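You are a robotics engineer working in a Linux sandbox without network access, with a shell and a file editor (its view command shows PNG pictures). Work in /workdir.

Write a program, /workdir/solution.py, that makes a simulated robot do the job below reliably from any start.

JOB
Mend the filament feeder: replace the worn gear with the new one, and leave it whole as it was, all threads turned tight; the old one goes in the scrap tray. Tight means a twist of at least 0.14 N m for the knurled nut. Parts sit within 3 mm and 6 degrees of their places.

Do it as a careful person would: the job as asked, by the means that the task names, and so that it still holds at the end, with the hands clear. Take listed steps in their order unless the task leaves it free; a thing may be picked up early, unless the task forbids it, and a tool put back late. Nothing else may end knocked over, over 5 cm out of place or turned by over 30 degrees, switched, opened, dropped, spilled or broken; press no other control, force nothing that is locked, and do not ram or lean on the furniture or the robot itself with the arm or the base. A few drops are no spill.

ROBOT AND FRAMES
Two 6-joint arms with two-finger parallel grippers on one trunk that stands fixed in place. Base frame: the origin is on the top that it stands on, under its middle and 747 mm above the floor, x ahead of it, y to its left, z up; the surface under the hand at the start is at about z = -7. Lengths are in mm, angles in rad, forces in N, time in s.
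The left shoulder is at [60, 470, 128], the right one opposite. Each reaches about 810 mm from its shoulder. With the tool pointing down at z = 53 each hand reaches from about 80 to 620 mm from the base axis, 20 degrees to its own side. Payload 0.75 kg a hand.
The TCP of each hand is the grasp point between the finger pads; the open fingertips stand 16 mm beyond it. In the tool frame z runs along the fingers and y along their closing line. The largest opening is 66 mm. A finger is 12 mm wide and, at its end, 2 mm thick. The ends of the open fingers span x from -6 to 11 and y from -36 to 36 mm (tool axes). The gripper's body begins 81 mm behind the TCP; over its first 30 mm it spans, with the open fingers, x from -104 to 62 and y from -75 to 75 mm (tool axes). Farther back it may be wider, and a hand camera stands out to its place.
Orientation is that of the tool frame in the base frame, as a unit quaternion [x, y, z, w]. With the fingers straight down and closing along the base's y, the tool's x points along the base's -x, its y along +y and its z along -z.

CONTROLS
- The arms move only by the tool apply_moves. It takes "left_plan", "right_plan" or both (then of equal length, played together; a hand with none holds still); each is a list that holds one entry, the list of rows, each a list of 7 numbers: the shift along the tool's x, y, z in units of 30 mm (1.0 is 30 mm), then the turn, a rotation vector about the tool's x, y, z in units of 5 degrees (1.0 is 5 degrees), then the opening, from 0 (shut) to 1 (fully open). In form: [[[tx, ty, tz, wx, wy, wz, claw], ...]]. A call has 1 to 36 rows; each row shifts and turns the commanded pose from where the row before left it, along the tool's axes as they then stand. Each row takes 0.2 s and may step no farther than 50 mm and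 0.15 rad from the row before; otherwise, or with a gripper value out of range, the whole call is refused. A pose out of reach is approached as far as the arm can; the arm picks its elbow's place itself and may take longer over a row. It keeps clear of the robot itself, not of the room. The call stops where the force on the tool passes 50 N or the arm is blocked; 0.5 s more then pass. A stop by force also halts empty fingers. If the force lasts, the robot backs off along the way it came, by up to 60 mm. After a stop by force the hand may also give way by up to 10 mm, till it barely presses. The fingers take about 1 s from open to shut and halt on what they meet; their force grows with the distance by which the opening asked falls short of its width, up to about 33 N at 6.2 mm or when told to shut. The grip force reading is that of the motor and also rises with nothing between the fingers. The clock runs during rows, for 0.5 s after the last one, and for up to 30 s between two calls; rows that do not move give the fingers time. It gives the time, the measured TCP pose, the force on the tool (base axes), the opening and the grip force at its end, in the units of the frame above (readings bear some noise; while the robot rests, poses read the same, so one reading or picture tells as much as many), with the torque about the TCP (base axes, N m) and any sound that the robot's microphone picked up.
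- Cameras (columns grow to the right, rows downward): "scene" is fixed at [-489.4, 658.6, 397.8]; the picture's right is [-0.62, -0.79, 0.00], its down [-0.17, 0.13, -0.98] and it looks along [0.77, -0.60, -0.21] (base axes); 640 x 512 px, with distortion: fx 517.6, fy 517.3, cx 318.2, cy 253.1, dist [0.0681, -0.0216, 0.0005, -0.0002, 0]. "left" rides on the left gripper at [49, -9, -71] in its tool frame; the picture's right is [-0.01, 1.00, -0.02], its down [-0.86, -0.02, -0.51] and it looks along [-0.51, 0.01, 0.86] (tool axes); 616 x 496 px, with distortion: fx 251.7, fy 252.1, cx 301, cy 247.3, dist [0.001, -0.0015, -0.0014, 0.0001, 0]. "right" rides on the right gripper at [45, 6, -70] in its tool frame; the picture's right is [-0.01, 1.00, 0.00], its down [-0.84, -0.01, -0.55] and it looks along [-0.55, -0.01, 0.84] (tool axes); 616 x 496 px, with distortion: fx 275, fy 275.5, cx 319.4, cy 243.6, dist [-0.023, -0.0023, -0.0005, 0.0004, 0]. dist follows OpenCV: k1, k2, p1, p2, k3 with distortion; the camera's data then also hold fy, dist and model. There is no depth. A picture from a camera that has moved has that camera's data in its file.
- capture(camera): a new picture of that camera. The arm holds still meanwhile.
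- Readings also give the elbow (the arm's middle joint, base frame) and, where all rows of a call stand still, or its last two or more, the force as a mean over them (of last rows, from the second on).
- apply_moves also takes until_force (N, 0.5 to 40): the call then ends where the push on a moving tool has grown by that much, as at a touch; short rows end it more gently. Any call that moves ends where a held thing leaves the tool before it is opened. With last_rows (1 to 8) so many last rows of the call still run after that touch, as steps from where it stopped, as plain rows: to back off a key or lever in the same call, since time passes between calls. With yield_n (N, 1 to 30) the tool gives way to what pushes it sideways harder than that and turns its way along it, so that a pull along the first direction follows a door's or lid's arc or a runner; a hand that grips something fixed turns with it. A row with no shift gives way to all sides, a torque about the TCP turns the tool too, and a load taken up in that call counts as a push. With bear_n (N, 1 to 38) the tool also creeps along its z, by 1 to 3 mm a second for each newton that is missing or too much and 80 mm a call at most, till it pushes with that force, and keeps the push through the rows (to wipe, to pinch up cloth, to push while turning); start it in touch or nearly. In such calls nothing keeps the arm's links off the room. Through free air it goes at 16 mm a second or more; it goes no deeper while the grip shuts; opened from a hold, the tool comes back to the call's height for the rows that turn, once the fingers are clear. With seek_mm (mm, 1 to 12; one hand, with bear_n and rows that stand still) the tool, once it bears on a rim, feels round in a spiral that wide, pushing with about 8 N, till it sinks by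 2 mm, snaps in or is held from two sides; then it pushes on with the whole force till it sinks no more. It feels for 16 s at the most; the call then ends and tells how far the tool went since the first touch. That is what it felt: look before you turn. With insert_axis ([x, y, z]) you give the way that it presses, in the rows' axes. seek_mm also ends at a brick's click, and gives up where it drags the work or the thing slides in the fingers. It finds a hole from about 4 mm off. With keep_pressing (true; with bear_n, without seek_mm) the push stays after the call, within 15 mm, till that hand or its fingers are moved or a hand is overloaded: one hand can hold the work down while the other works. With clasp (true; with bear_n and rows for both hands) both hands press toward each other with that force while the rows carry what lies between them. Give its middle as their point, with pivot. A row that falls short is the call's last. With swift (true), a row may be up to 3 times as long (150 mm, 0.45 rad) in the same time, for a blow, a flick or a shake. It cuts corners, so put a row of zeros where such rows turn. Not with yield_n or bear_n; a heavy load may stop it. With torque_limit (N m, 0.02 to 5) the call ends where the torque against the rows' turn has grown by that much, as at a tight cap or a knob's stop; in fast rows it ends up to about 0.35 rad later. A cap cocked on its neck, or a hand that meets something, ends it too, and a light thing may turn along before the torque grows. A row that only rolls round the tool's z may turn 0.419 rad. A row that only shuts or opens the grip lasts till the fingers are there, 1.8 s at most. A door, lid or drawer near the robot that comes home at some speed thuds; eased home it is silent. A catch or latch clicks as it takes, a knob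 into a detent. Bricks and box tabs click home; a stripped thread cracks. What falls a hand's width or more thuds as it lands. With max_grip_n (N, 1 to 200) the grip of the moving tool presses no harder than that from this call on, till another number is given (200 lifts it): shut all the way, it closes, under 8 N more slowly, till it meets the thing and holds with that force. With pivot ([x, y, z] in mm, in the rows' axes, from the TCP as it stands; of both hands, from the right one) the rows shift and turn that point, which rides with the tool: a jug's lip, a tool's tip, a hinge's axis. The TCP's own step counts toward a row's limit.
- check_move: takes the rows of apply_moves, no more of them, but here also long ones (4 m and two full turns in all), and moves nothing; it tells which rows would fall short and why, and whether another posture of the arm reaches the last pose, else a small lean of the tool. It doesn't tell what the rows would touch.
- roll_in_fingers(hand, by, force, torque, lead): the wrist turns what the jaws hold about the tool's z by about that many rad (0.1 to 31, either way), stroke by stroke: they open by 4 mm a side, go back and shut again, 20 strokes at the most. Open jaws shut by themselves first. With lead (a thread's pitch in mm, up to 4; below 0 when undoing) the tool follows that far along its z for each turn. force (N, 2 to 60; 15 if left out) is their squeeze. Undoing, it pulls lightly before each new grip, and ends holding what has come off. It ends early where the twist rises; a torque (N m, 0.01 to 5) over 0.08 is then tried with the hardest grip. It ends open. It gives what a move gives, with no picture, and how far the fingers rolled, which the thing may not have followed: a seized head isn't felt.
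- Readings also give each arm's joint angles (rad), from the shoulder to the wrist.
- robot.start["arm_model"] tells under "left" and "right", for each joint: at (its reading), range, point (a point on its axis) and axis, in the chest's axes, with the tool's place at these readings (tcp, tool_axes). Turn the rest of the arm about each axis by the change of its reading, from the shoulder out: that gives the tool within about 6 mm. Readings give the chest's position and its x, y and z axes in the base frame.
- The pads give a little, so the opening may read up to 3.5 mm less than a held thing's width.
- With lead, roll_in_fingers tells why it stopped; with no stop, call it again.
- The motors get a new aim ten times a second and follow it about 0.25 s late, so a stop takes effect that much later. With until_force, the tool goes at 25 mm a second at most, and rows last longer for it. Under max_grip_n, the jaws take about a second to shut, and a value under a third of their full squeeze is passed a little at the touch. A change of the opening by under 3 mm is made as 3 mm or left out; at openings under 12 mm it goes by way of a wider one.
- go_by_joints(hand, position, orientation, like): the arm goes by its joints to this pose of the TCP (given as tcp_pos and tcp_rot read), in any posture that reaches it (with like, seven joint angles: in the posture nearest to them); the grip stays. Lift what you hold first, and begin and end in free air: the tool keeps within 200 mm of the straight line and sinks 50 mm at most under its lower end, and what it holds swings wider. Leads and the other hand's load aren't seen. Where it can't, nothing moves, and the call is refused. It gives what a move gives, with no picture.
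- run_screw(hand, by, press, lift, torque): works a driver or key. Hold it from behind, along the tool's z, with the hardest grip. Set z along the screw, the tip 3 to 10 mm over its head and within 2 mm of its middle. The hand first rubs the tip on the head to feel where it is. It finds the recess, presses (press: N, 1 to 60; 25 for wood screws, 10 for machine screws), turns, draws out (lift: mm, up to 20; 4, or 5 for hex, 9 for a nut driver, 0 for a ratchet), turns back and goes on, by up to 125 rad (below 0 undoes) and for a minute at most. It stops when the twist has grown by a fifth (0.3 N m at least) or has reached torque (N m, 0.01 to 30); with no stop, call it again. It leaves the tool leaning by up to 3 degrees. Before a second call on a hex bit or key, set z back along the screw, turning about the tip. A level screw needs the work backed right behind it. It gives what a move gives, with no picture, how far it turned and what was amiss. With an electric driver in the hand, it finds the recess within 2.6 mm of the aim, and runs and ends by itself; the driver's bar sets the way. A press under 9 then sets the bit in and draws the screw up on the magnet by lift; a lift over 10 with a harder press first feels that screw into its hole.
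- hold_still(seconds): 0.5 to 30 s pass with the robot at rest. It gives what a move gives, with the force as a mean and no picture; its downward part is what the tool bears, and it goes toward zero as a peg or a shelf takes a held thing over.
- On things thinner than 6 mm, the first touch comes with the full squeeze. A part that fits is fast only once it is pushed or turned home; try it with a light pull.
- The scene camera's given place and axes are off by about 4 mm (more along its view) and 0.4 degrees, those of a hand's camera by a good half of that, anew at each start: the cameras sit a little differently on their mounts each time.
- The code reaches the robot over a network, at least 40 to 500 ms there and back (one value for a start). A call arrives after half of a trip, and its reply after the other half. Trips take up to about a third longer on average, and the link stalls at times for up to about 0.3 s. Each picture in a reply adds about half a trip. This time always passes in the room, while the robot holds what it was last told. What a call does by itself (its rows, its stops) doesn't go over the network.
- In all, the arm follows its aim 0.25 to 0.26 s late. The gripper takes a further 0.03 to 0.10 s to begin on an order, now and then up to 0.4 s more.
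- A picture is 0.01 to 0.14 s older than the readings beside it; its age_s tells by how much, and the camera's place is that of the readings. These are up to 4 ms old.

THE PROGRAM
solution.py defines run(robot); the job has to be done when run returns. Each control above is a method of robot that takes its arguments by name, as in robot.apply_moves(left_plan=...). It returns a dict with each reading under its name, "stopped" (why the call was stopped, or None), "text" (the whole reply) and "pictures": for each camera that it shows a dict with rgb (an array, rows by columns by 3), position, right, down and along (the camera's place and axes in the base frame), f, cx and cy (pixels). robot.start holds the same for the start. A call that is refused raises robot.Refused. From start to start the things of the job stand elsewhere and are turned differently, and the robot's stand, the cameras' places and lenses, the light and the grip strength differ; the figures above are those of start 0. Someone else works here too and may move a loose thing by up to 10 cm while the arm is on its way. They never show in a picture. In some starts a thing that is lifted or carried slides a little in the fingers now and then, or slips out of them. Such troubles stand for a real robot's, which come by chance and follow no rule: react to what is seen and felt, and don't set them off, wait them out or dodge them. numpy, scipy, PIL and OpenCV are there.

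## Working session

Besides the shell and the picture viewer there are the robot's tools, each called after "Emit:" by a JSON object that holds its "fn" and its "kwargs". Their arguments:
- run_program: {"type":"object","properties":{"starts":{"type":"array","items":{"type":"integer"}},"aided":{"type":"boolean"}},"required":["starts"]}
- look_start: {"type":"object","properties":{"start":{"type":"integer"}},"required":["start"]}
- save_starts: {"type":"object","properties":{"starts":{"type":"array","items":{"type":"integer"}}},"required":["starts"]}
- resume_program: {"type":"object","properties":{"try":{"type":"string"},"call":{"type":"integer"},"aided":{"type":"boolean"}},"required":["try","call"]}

Start 0 reads:
time: 0.0
left_tcp_pos: [395.0, 471.0, 202.6]
left_tcp_rot: [0.0, 1.0, 0.0, -0.008]
left_ft_force: [0.2, 0.6, 0.1]
left_wrist_torque: [0.01, -0.02, 0.02]
left_opening: 66.0
left_grasp_force: 0.0
left_joint angles: [-0.003, -0.066, 0.0, 1.733, 0.0, 1.491, -0.003]
left_elbow: [100.0, 470.2, 431.2]
right_tcp_pos: [311.8, -394.3, 327.7]
right_tcp_rot: [0.0, 1.0, -0.003, -0.005]
right_ft_force: [1.0, 0.3, 0.3]
right_wrist_torque: [-0.03, -0.03, 0.01]
right_opening: 66.0
right_grasp_force: 0.0
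right_joint angles: [0.293, -0.26, 0.0, 1.511, -0.002, 1.901, 0.291]
right_elbow: [40.9, -476.2, 433.0]
chest position: [0.0, -0.1, 128.0]
chest axes: [[1.0, 0.0, 0.0], [0.0, 1.0, 0.0], [0.0, 0.0, 1.0]]
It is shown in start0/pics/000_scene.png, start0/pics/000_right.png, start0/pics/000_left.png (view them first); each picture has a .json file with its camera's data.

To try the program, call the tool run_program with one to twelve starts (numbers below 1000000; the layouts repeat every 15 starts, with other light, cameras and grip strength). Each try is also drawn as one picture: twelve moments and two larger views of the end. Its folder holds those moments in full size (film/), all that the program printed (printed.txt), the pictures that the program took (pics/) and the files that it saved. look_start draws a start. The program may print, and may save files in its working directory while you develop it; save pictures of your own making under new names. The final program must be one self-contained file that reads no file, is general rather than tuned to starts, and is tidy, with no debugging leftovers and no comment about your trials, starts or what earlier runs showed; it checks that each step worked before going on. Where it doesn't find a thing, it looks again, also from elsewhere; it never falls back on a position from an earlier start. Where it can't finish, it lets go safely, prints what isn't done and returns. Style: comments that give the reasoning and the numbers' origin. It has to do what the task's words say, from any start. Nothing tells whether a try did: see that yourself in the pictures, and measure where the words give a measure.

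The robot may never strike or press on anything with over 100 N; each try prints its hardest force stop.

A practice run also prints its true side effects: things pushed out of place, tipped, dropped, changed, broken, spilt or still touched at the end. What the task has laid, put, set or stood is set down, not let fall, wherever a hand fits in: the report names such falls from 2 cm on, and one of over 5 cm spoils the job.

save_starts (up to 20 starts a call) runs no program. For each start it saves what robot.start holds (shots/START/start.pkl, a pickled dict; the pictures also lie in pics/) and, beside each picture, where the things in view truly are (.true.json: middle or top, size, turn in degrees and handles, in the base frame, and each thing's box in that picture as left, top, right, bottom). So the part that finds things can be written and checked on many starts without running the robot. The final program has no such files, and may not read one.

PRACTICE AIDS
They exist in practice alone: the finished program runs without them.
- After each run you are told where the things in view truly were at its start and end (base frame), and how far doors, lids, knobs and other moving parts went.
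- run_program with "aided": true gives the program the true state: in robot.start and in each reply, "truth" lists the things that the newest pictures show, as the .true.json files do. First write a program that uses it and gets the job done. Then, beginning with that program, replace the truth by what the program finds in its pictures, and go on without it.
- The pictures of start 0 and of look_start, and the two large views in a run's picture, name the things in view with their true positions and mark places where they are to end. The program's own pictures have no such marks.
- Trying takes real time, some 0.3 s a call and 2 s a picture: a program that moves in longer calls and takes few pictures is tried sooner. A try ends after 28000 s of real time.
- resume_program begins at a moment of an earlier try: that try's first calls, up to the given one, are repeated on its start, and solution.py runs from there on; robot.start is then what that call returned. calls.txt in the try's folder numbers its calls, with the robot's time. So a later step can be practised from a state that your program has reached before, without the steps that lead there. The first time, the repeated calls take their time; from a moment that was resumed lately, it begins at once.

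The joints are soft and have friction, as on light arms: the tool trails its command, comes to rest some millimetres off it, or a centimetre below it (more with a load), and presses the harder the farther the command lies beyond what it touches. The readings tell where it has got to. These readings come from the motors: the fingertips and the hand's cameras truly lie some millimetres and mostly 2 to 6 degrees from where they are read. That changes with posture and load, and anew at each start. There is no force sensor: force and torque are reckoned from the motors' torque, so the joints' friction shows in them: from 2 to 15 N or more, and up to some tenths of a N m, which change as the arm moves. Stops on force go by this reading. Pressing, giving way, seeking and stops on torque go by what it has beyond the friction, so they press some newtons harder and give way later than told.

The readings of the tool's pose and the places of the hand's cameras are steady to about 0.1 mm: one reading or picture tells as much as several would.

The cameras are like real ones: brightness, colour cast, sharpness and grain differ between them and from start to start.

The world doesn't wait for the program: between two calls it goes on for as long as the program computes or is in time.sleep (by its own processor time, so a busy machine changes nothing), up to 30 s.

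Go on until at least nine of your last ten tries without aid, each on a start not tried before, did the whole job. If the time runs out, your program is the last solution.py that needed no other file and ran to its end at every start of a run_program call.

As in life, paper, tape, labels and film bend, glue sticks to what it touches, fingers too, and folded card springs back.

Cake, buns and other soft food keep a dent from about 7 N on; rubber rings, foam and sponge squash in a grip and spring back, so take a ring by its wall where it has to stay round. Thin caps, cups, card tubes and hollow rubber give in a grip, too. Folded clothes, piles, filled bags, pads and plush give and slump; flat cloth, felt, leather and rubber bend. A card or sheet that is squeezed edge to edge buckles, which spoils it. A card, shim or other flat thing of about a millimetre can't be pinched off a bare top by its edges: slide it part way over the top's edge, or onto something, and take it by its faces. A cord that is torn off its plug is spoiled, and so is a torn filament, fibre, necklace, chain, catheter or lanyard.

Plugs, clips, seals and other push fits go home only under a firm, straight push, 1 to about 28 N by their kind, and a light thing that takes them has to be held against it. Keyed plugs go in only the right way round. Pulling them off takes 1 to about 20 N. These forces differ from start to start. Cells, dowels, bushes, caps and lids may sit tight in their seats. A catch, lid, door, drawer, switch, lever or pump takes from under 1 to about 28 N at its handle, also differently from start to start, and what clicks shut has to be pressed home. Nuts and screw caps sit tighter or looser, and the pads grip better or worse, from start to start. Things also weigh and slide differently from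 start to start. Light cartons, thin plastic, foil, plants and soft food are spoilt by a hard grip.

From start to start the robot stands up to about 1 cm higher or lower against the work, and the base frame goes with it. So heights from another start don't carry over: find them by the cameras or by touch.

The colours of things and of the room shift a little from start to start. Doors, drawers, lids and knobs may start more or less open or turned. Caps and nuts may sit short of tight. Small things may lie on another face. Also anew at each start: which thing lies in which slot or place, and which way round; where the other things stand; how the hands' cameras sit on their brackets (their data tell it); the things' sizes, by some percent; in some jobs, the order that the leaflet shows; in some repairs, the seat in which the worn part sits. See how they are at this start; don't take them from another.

```bash
cd /workdir; ls -laR . | head -50; cat start0/pics/*.json; nproc; free -g; python3 -V
```

```text
.:
total 16
drwxr-xr-x  4 agent agent 4096 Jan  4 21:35 .
drwxr-xr-x 22 root  root  4096 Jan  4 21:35 ..
drwxr-xr-x  2 agent agent 4096 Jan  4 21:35 pics
drwxr-xr-x  3 agent agent 4096 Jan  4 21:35 start0

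./pics:
total 8
drwxr-xr-x 2 agent agent 4096 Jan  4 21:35 .
drwxr-xr-x 4 agent agent 4096 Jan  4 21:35 ..

./start0:
total 12
drwxr-xr-x 3 agent agent 4096 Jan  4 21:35 .
drwxr-xr-x 4 agent agent 4096 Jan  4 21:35 ..
drwxr-xr-x 2 agent agent 4096 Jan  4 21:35 pics

./start0/pics:
total 1200
drwxr-xr-x 2 agent agent   4096 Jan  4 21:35 .
drwxr-xr-x 3 agent agent   4096 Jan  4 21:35 ..
-rw-r--r-- 1 agent agent    273 Jan  1  1970 000_left.json
-rw-r--r-- 1 agent agent 324975 Jan  1  1970 000_left.png
-rw-r--r-- 1 agent agent    276 Jan  1  1970 000_right.json
-rw-r--r-- 1 agent agent 430985 Jan  1  1970 000_right.png
-rw-r--r-- 1 agent agent    276 Jan  1  1970 000_scene.json
-rw-r--r-- 1 agent agent 444851 Jan  1  1970 000_scene.png
{"position": [348.4, 461.3, 275.6], "right": [0.0092, 0.9998, 0.0157], "down": [0.8707, -0.0158, 0.4916], "along": [0.4918, 0.0091, -0.8707], "f": 251.7, "cx": 301.0, "cy": 247.3, "fy": 252.1, "dist": [0.001, -0.0015, -0.0014, 0.0001, 0], "model": "radial", "age_s": 0.036}{"position": [267.6, -385.9, 398.0], "right": [0.0126, 0.9999, -0.0104], "down": [0.8418, -0.005, 0.5398], "along": [0.5397, -0.0156, -0.8418], "f": 275.0, "cx": 319.4, "cy": 243.6, "fy": 275.5, "dist": [-0.023, -0.0023, -0.0005, 0.0004, 0], "model": "radial", "age_s": 0.018}{"position": [-489.4, 658.6, 397.8], "right": [-0.6166, -0.7873, 0.0], "down": [-0.1676, 0.1313, -0.9771], "along": [0.7693, -0.6024, -0.2129], "f": 517.6, "cx": 318.2, "cy": 253.1, "fy": 517.3, "dist": [0.0681, -0.0216, 0.0005, -0.0002, 0], "model": "radial", "age_s": 0.042}2
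               total        used        free      shared  buff/cache   available
Mem:               3           0           3           0           0           3
Swap:              0           0           0
Python 3.13.15
```

View /workdir/start0/pics/000_scene.png

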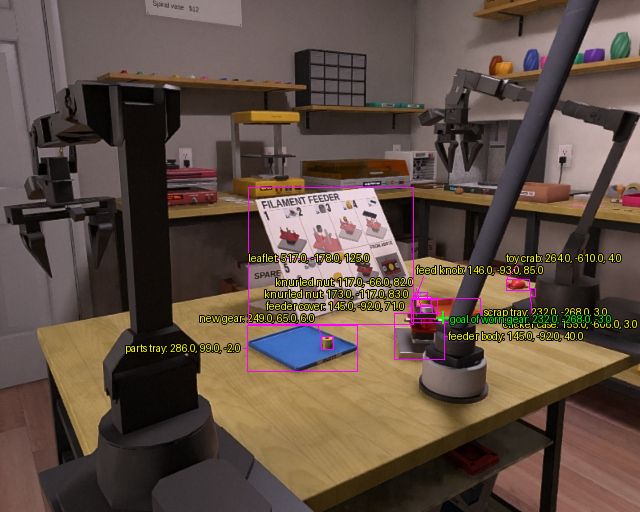

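View /workdir/start0/pics/000_right.png

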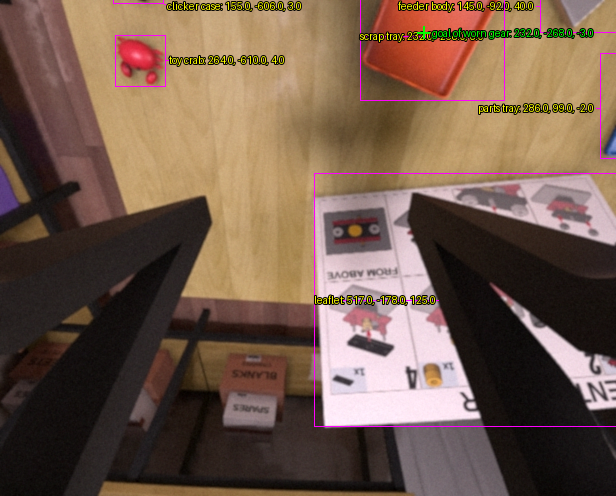

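View /workdir/start0/pics/000_left.png

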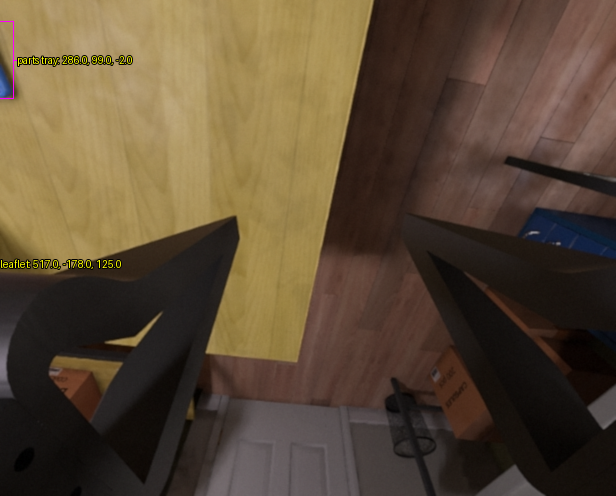

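Emit:
{"fn": "save_starts", "kwargs": {"starts": [0,1,2,3,4,5,6,7,8,9,10,11,12,13,14]}}

```text
shots/0: start.pkl, pics/000_scene.true.json, pics/000_right.true.json, pics/000_left.true.json
shots/1: start.pkl, pics/000_scene.true.json, pics/000_right.true.json, pics/000_left.true.json
shots/2: start.pkl, pics/000_scene.true.json, pics/000_right.true.json, pics/000_left.true.json
shots/3: start.pkl, pics/000_scene.true.json, pics/000_right.true.json, pics/000_left.true.json
shots/4: start.pkl, pics/000_scene.true.json, pics/000_right.true.json, pics/000_left.true.json
shots/5: start.pkl, pics/000_scene.true.json, pics/000_right.true.json, pics/000_left.true.json
shots/6: start.pkl, pics/000_scene.true.json, pics/000_right.true.json, pics/000_left.true.json
shots/7: start.pkl, pics/000_scene.true.json, pics/000_right.true.json, pics/000_left.true.json
shots/8: start.pkl, pics/000_scene.true.json, pics/000_right.true.json, pics/000_left.true.json
shots/9: start.pkl, pics/000_scene.true.json, pics/000_right.true.json, pics/000_left.true.json
shots/10: start.pkl, pics/000_scene.true.json, pics/000_right.true.json, pics/000_left.true.json
shots/11: start.pkl, pics/000_scene.true.json, pics/000_right.true.json, pics/000_left.true.json
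shots/12: start.pkl, pics/000_scene.true.json, pics/000_right.true.json, pics/000_left.true.json
shots/13: start.pkl, pics/000_scene.true.json, pics/000_right.true.json, pics/000_left.true.json
shots/14: start.pkl, pics/000_scene.true.json, pics/000_right.true.json, pics/000_left.true.json
```

```bash
cd /workdir; ls shots/0 shots/0/pics; cat shots/0/pics/000_scene.true.json; echo; python3 -c "
import pickle,numpy as np
d=pickle.load(open('shots/0/start.pkl','rb'))
for k,v in d.items():
    if k=='pictures':
        for c,p in v.items(): print(c,{a:(b if a!='rgb' else b.shape) for a,b in p.items()})
    else: print(repr(k),v)
"; pip list 2>/dev/null
```

```text
shots/0:
pics
start.pkl

shots/0/pics:
000_left.json
000_left.png
000_left.true.json
000_right.json
000_right.png
000_right.true.json
000_scene.json
000_scene.png
000_scene.true.json
{"time_s": 0.0, "things": [{"name": "feeder body", "centre": [145.0, -92.0, 40.0], "size": [128.0, 99.0, 96.0], "yaw": -42.0, "tilt": 0, "foot_top_z": [-7.0, 88.0], "box": [394, 313, 444, 359]}, {"name": "new gear", "centre": [249.0, 65.0, 6.0], "size": [21.0, 21.0, 20.0], "yaw": 90.0, "tilt": 0, "foot_top_z": [-3.0, 16.0], "box": [321, 336, 333, 349]}, {"name": "feeder cover", "centre": [145.0, -92.0, 71.0], "size": [93.0, 35.0, 8.0], "yaw": -42.0, "tilt": 0, "foot_top_z": [67.0, 75.0], "box": [411, 299, 437, 318]}, {"name": "knurled nut", "centre": [117.0, -66.0, 82.0], "size": [22.0, 22.0, 13.0], "yaw": 49.0, "tilt": 0, "foot_top_z": [75.0, 88.0], "box": [420, 305, 432, 313]}, {"name": "knurled nut", "centre": [173.0, -117.0, 83.0], "size": [22.0, 22.0, 13.0], "yaw": 80.0, "tilt": 0, "foot_top_z": [76.0, 89.0], "box": [415, 292, 427, 298]}, {"name": "feed knob", "centre": [146.0, -93.0, 85.0], "size": [28.0, 28.0, 14.0], "yaw": -42.0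, "tilt": 0, "foot_top_z": [78.0, 92.0], "box": [416, 296, 431, 306]}, {"name": "scrap tray", "top": [232.0, -268.0, -3.0], "size": [107.0, 103.0], "yaw": -109.0}, {"name": "scrap tray", "centre": [232.0, -268.0, 3.0], "size": [118.0, 112.0, 21.0], "yaw": -109.0, "tilt": 0, "foot_top_z": [-7.0, 14.0], "box": [411, 298, 480, 322]}, {"name": "leaflet", "centre": [517.0, -178.0, 125.0], "size": [420.0, 193.0, 265.0], "yaw": -84.0, "tilt": 0, "foot_top_z": [-7.0, 258.0], "box": [248, 187, 413, 324]}, {"name": "toy crab", "centre": [264.0, -610.0, 4.0], "size": [45.0, 44.0, 23.0], "yaw": -18.0, "tilt": 0, "foot_top_z": [-7.0, 16.0], "box": [506, 279, 529, 290]}, {"name": "clicker case", "centre": [155.0, -606.0, 3.0], "size": [108.0, 36.0, 21.0], "yaw": 39.0, "tilt": 0, "foot_top_z": [-7.0, 13.0], "box": [530, 288, 535, 296]}, {"name": "parts tray", "centre": [286.0, 99.0, -2.0], "size": [152.0, 164.0, 10.0], "yaw": -87.0, "tilt": 0, "foot_top_z": [-7.0, 3.0], "box": [247, 325, 357, 371]}]}
'stopped' None
'text' time: 0.0
left_tcp_pos: [395.0, 471.0, 202.6]
left_tcp_rot: [0.0, 1.0, 0.0, -0.008]
left_ft_force: [0.2, 0.6, 0.1]
left_wrist_torque: [0.01, -0.02, 0.02]
left_opening: 66.0
left_grasp_force: 0.0
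left_joint angles: [-0.003, -0.066, 0.0, 1.733, 0.0, 1.491, -0.003]
left_elbow: [100.0, 470.2, 431.2]
right_tcp_pos: [311.8, -394.3, 327.7]
right_tcp_rot: [0.0, 1.0, -0.003, -0.005]
right_ft_force: [1.0, 0.3, 0.3]
right_wrist_torque: [-0.03, -0.03, 0.01]
right_opening: 66.0
right_grasp_force: 0.0
right_joint angles: [0.293, -0.26, 0.0, 1.511, -0.002, 1.901, 0.291]
right_elbow: [40.9, -476.2, 433.0]
chest position: [0.0, -0.1, 128.0]
chest axes: [[1.0, 0.0, 0.0], [0.0, 1.0, 0.0], [0.0, 0.0, 1.0]]
'time' 0.0
'left_tcp_pos' [395.0, 471.0, 202.6]
'left_tcp_rot' [0.0, 1.0, 0.0, -0.008]
'left_ft_force' [0.2, 0.6, 0.1]
'left_wrist_torque' [0.01, -0.02, 0.02]
'left_opening' 66.0
'left_grasp_force' 0.0
'left_joint angles' [-0.003, -0.066, 0.0, 1.733, 0.0, 1.491, -0.003]
'left_elbow' [100.0, 470.2, 431.2]
'right_tcp_pos' [311.8, -394.3, 327.7]
'right_tcp_rot' [0.0, 1.0, -0.003, -0.005]
'right_ft_force' [1.0, 0.3, 0.3]
'right_wrist_torque' [-0.03, -0.03, 0.01]
'right_opening' 66.0
'right_grasp_force' 0.0
'right_joint angles' [0.293, -0.26, 0.0, 1.511, -0.002, 1.901, 0.291]
'right_elbow' [40.9, -476.2, 433.0]
'chest position' [0.0, -0.1, 128.0]
'chest axes' [[1.0, 0.0, 0.0], [0.0, 1.0, 0.0], [0.0, 0.0, 1.0]]
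scene {'position': array([-489.4,  658.6,  397.8]), 'right': array([-0.6166, -0.7873,  0.    ]), 'down': array([-0.1676,  0.1313, -0.9771]), 'along': array([ 0.7693, -0.6024, -0.2129]), 'f': 517.6, 'cx': 318.2, 'cy': 253.1, 'fy': 517.3, 'dist': array([ 0.0681, -0.0216,  0.0005, -0.0002,  0.    ]), 'model': 'radial', 'age_s': 0.042, 'rgb': (512, 640, 3)}
right {'position': array([ 267.6, -385.9,  398. ]), 'right': array([ 0.0126,  0.9999, -0.0104]), 'down': array([ 0.8418, -0.005 ,  0.5398]), 'along': array([ 0.5397, -0.0156, -0.8418]), 'f': 275.0, 'cx': 319.4, 'cy': 243.6, 'fy': 275.5, 'dist': array([-0.023 , -0.0023, -0.0005,  0.0004,  0.    ]), 'model': 'radial', 'age_s': 0.018, 'rgb': (496, 616, 3)}
left {'position': array([348.4, 461.3, 275.6]), 'right': array([0.0092, 0.9998, 0.0157]), 'down': array([ 0.8707, -0.0158,  0.4916]), 'along': array([ 0.4918,  0.0091, -0.8707]), 'f': 251.7, 'cx': 301.0, 'cy': 247.3, 'fy': 252.1, 'dist': array([ 0.001 , -0.0015, -0.0014,  0.0001,  0.    ]), 'model': 'radial', 'age_s': 0.036, 'rgb': (496, 616, 3)}
'arm_model' {'left': {'at': [-0.00314, -0.06632, 0.00017, 1.73346, 0.0, 1.49103, -0.00332], 'range': [[-3.05433, 3.05433], [-1.81514, 1.22173], [0.0, 0.0], [0.03491, 3.10669], [-3.05433, 3.05433], [-1.8326, 2.19911], [-3.05433, 3.05433]], 'point': [[60.0, 470.0, -48.0], [60.0, 470.0, 0.0], [60.0, 470.0, 0.0], [99.5, 470.1, 303.3], [298.6, 470.7, 284.1], [398.1, 471.0, 274.5], [396.4, 471.0, 169.7]], 'axis': [[0.0, 0.0, -1.0], [-0.0031, 1.0, 0.0], [0.0, 0.0, 0.0], [-0.0031, 1.0, 0.0], [-0.9954, -0.0031, 0.0962], [-0.0031, 1.0, 0.0], [0.0165, 0.0001, 0.9999]], 'slides': [False, False, False, False, False, False, False], 'tcp': [394.9, 471.0, 74.7], 'tool_axes': [[-0.9999, -0.0005, 0.0157], [-0.0005, 1.0, -0.0001], [-0.0157, -0.0001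, -0.9999]]}, 'right': {'at': [0.29356, -0.26005, 0.0, 1.5118, -0.00227, 1.90136, 0.29147], 'range': [[-3.05433, 3.05433], [-1.81514, 1.22173], [0.0, 0.0], [0.03491, 3.10669], [-3.05433, 3.05433], [-1.8326, 2.19911], [-3.05433, 3.05433]], 'point': [[60.0, -470.0, -48.0], [60.0, -470.0, 0.0], [60.0, -470.0, 0.0], [41.2, -475.7, 305.3], [223.0, -420.7, 368.0], [313.9, -393.3, 399.4], [312.8, -393.8, 294.6]], 'axis': [[0.0, 0.0, 1.0], [-0.2893, 0.9572, 0.0], [0.0, 0.0, 0.0], [-0.2893, 0.9572, 0.0], [0.9089, 0.2747, 0.3137], [-0.2886, 0.9574, -0.0022], [-0.0104, -0.0054, -0.9999]], 'slides': [False, False, False, False, False, False, False], 'tcp': [311.9, -394.3, 199.6], 'tool_axes': [[-1.0, -0.0004, 0.0096], [-0.0005, 1.0, -0.0054], [-0.0096, -0.0054, -0.9999]]}}
```

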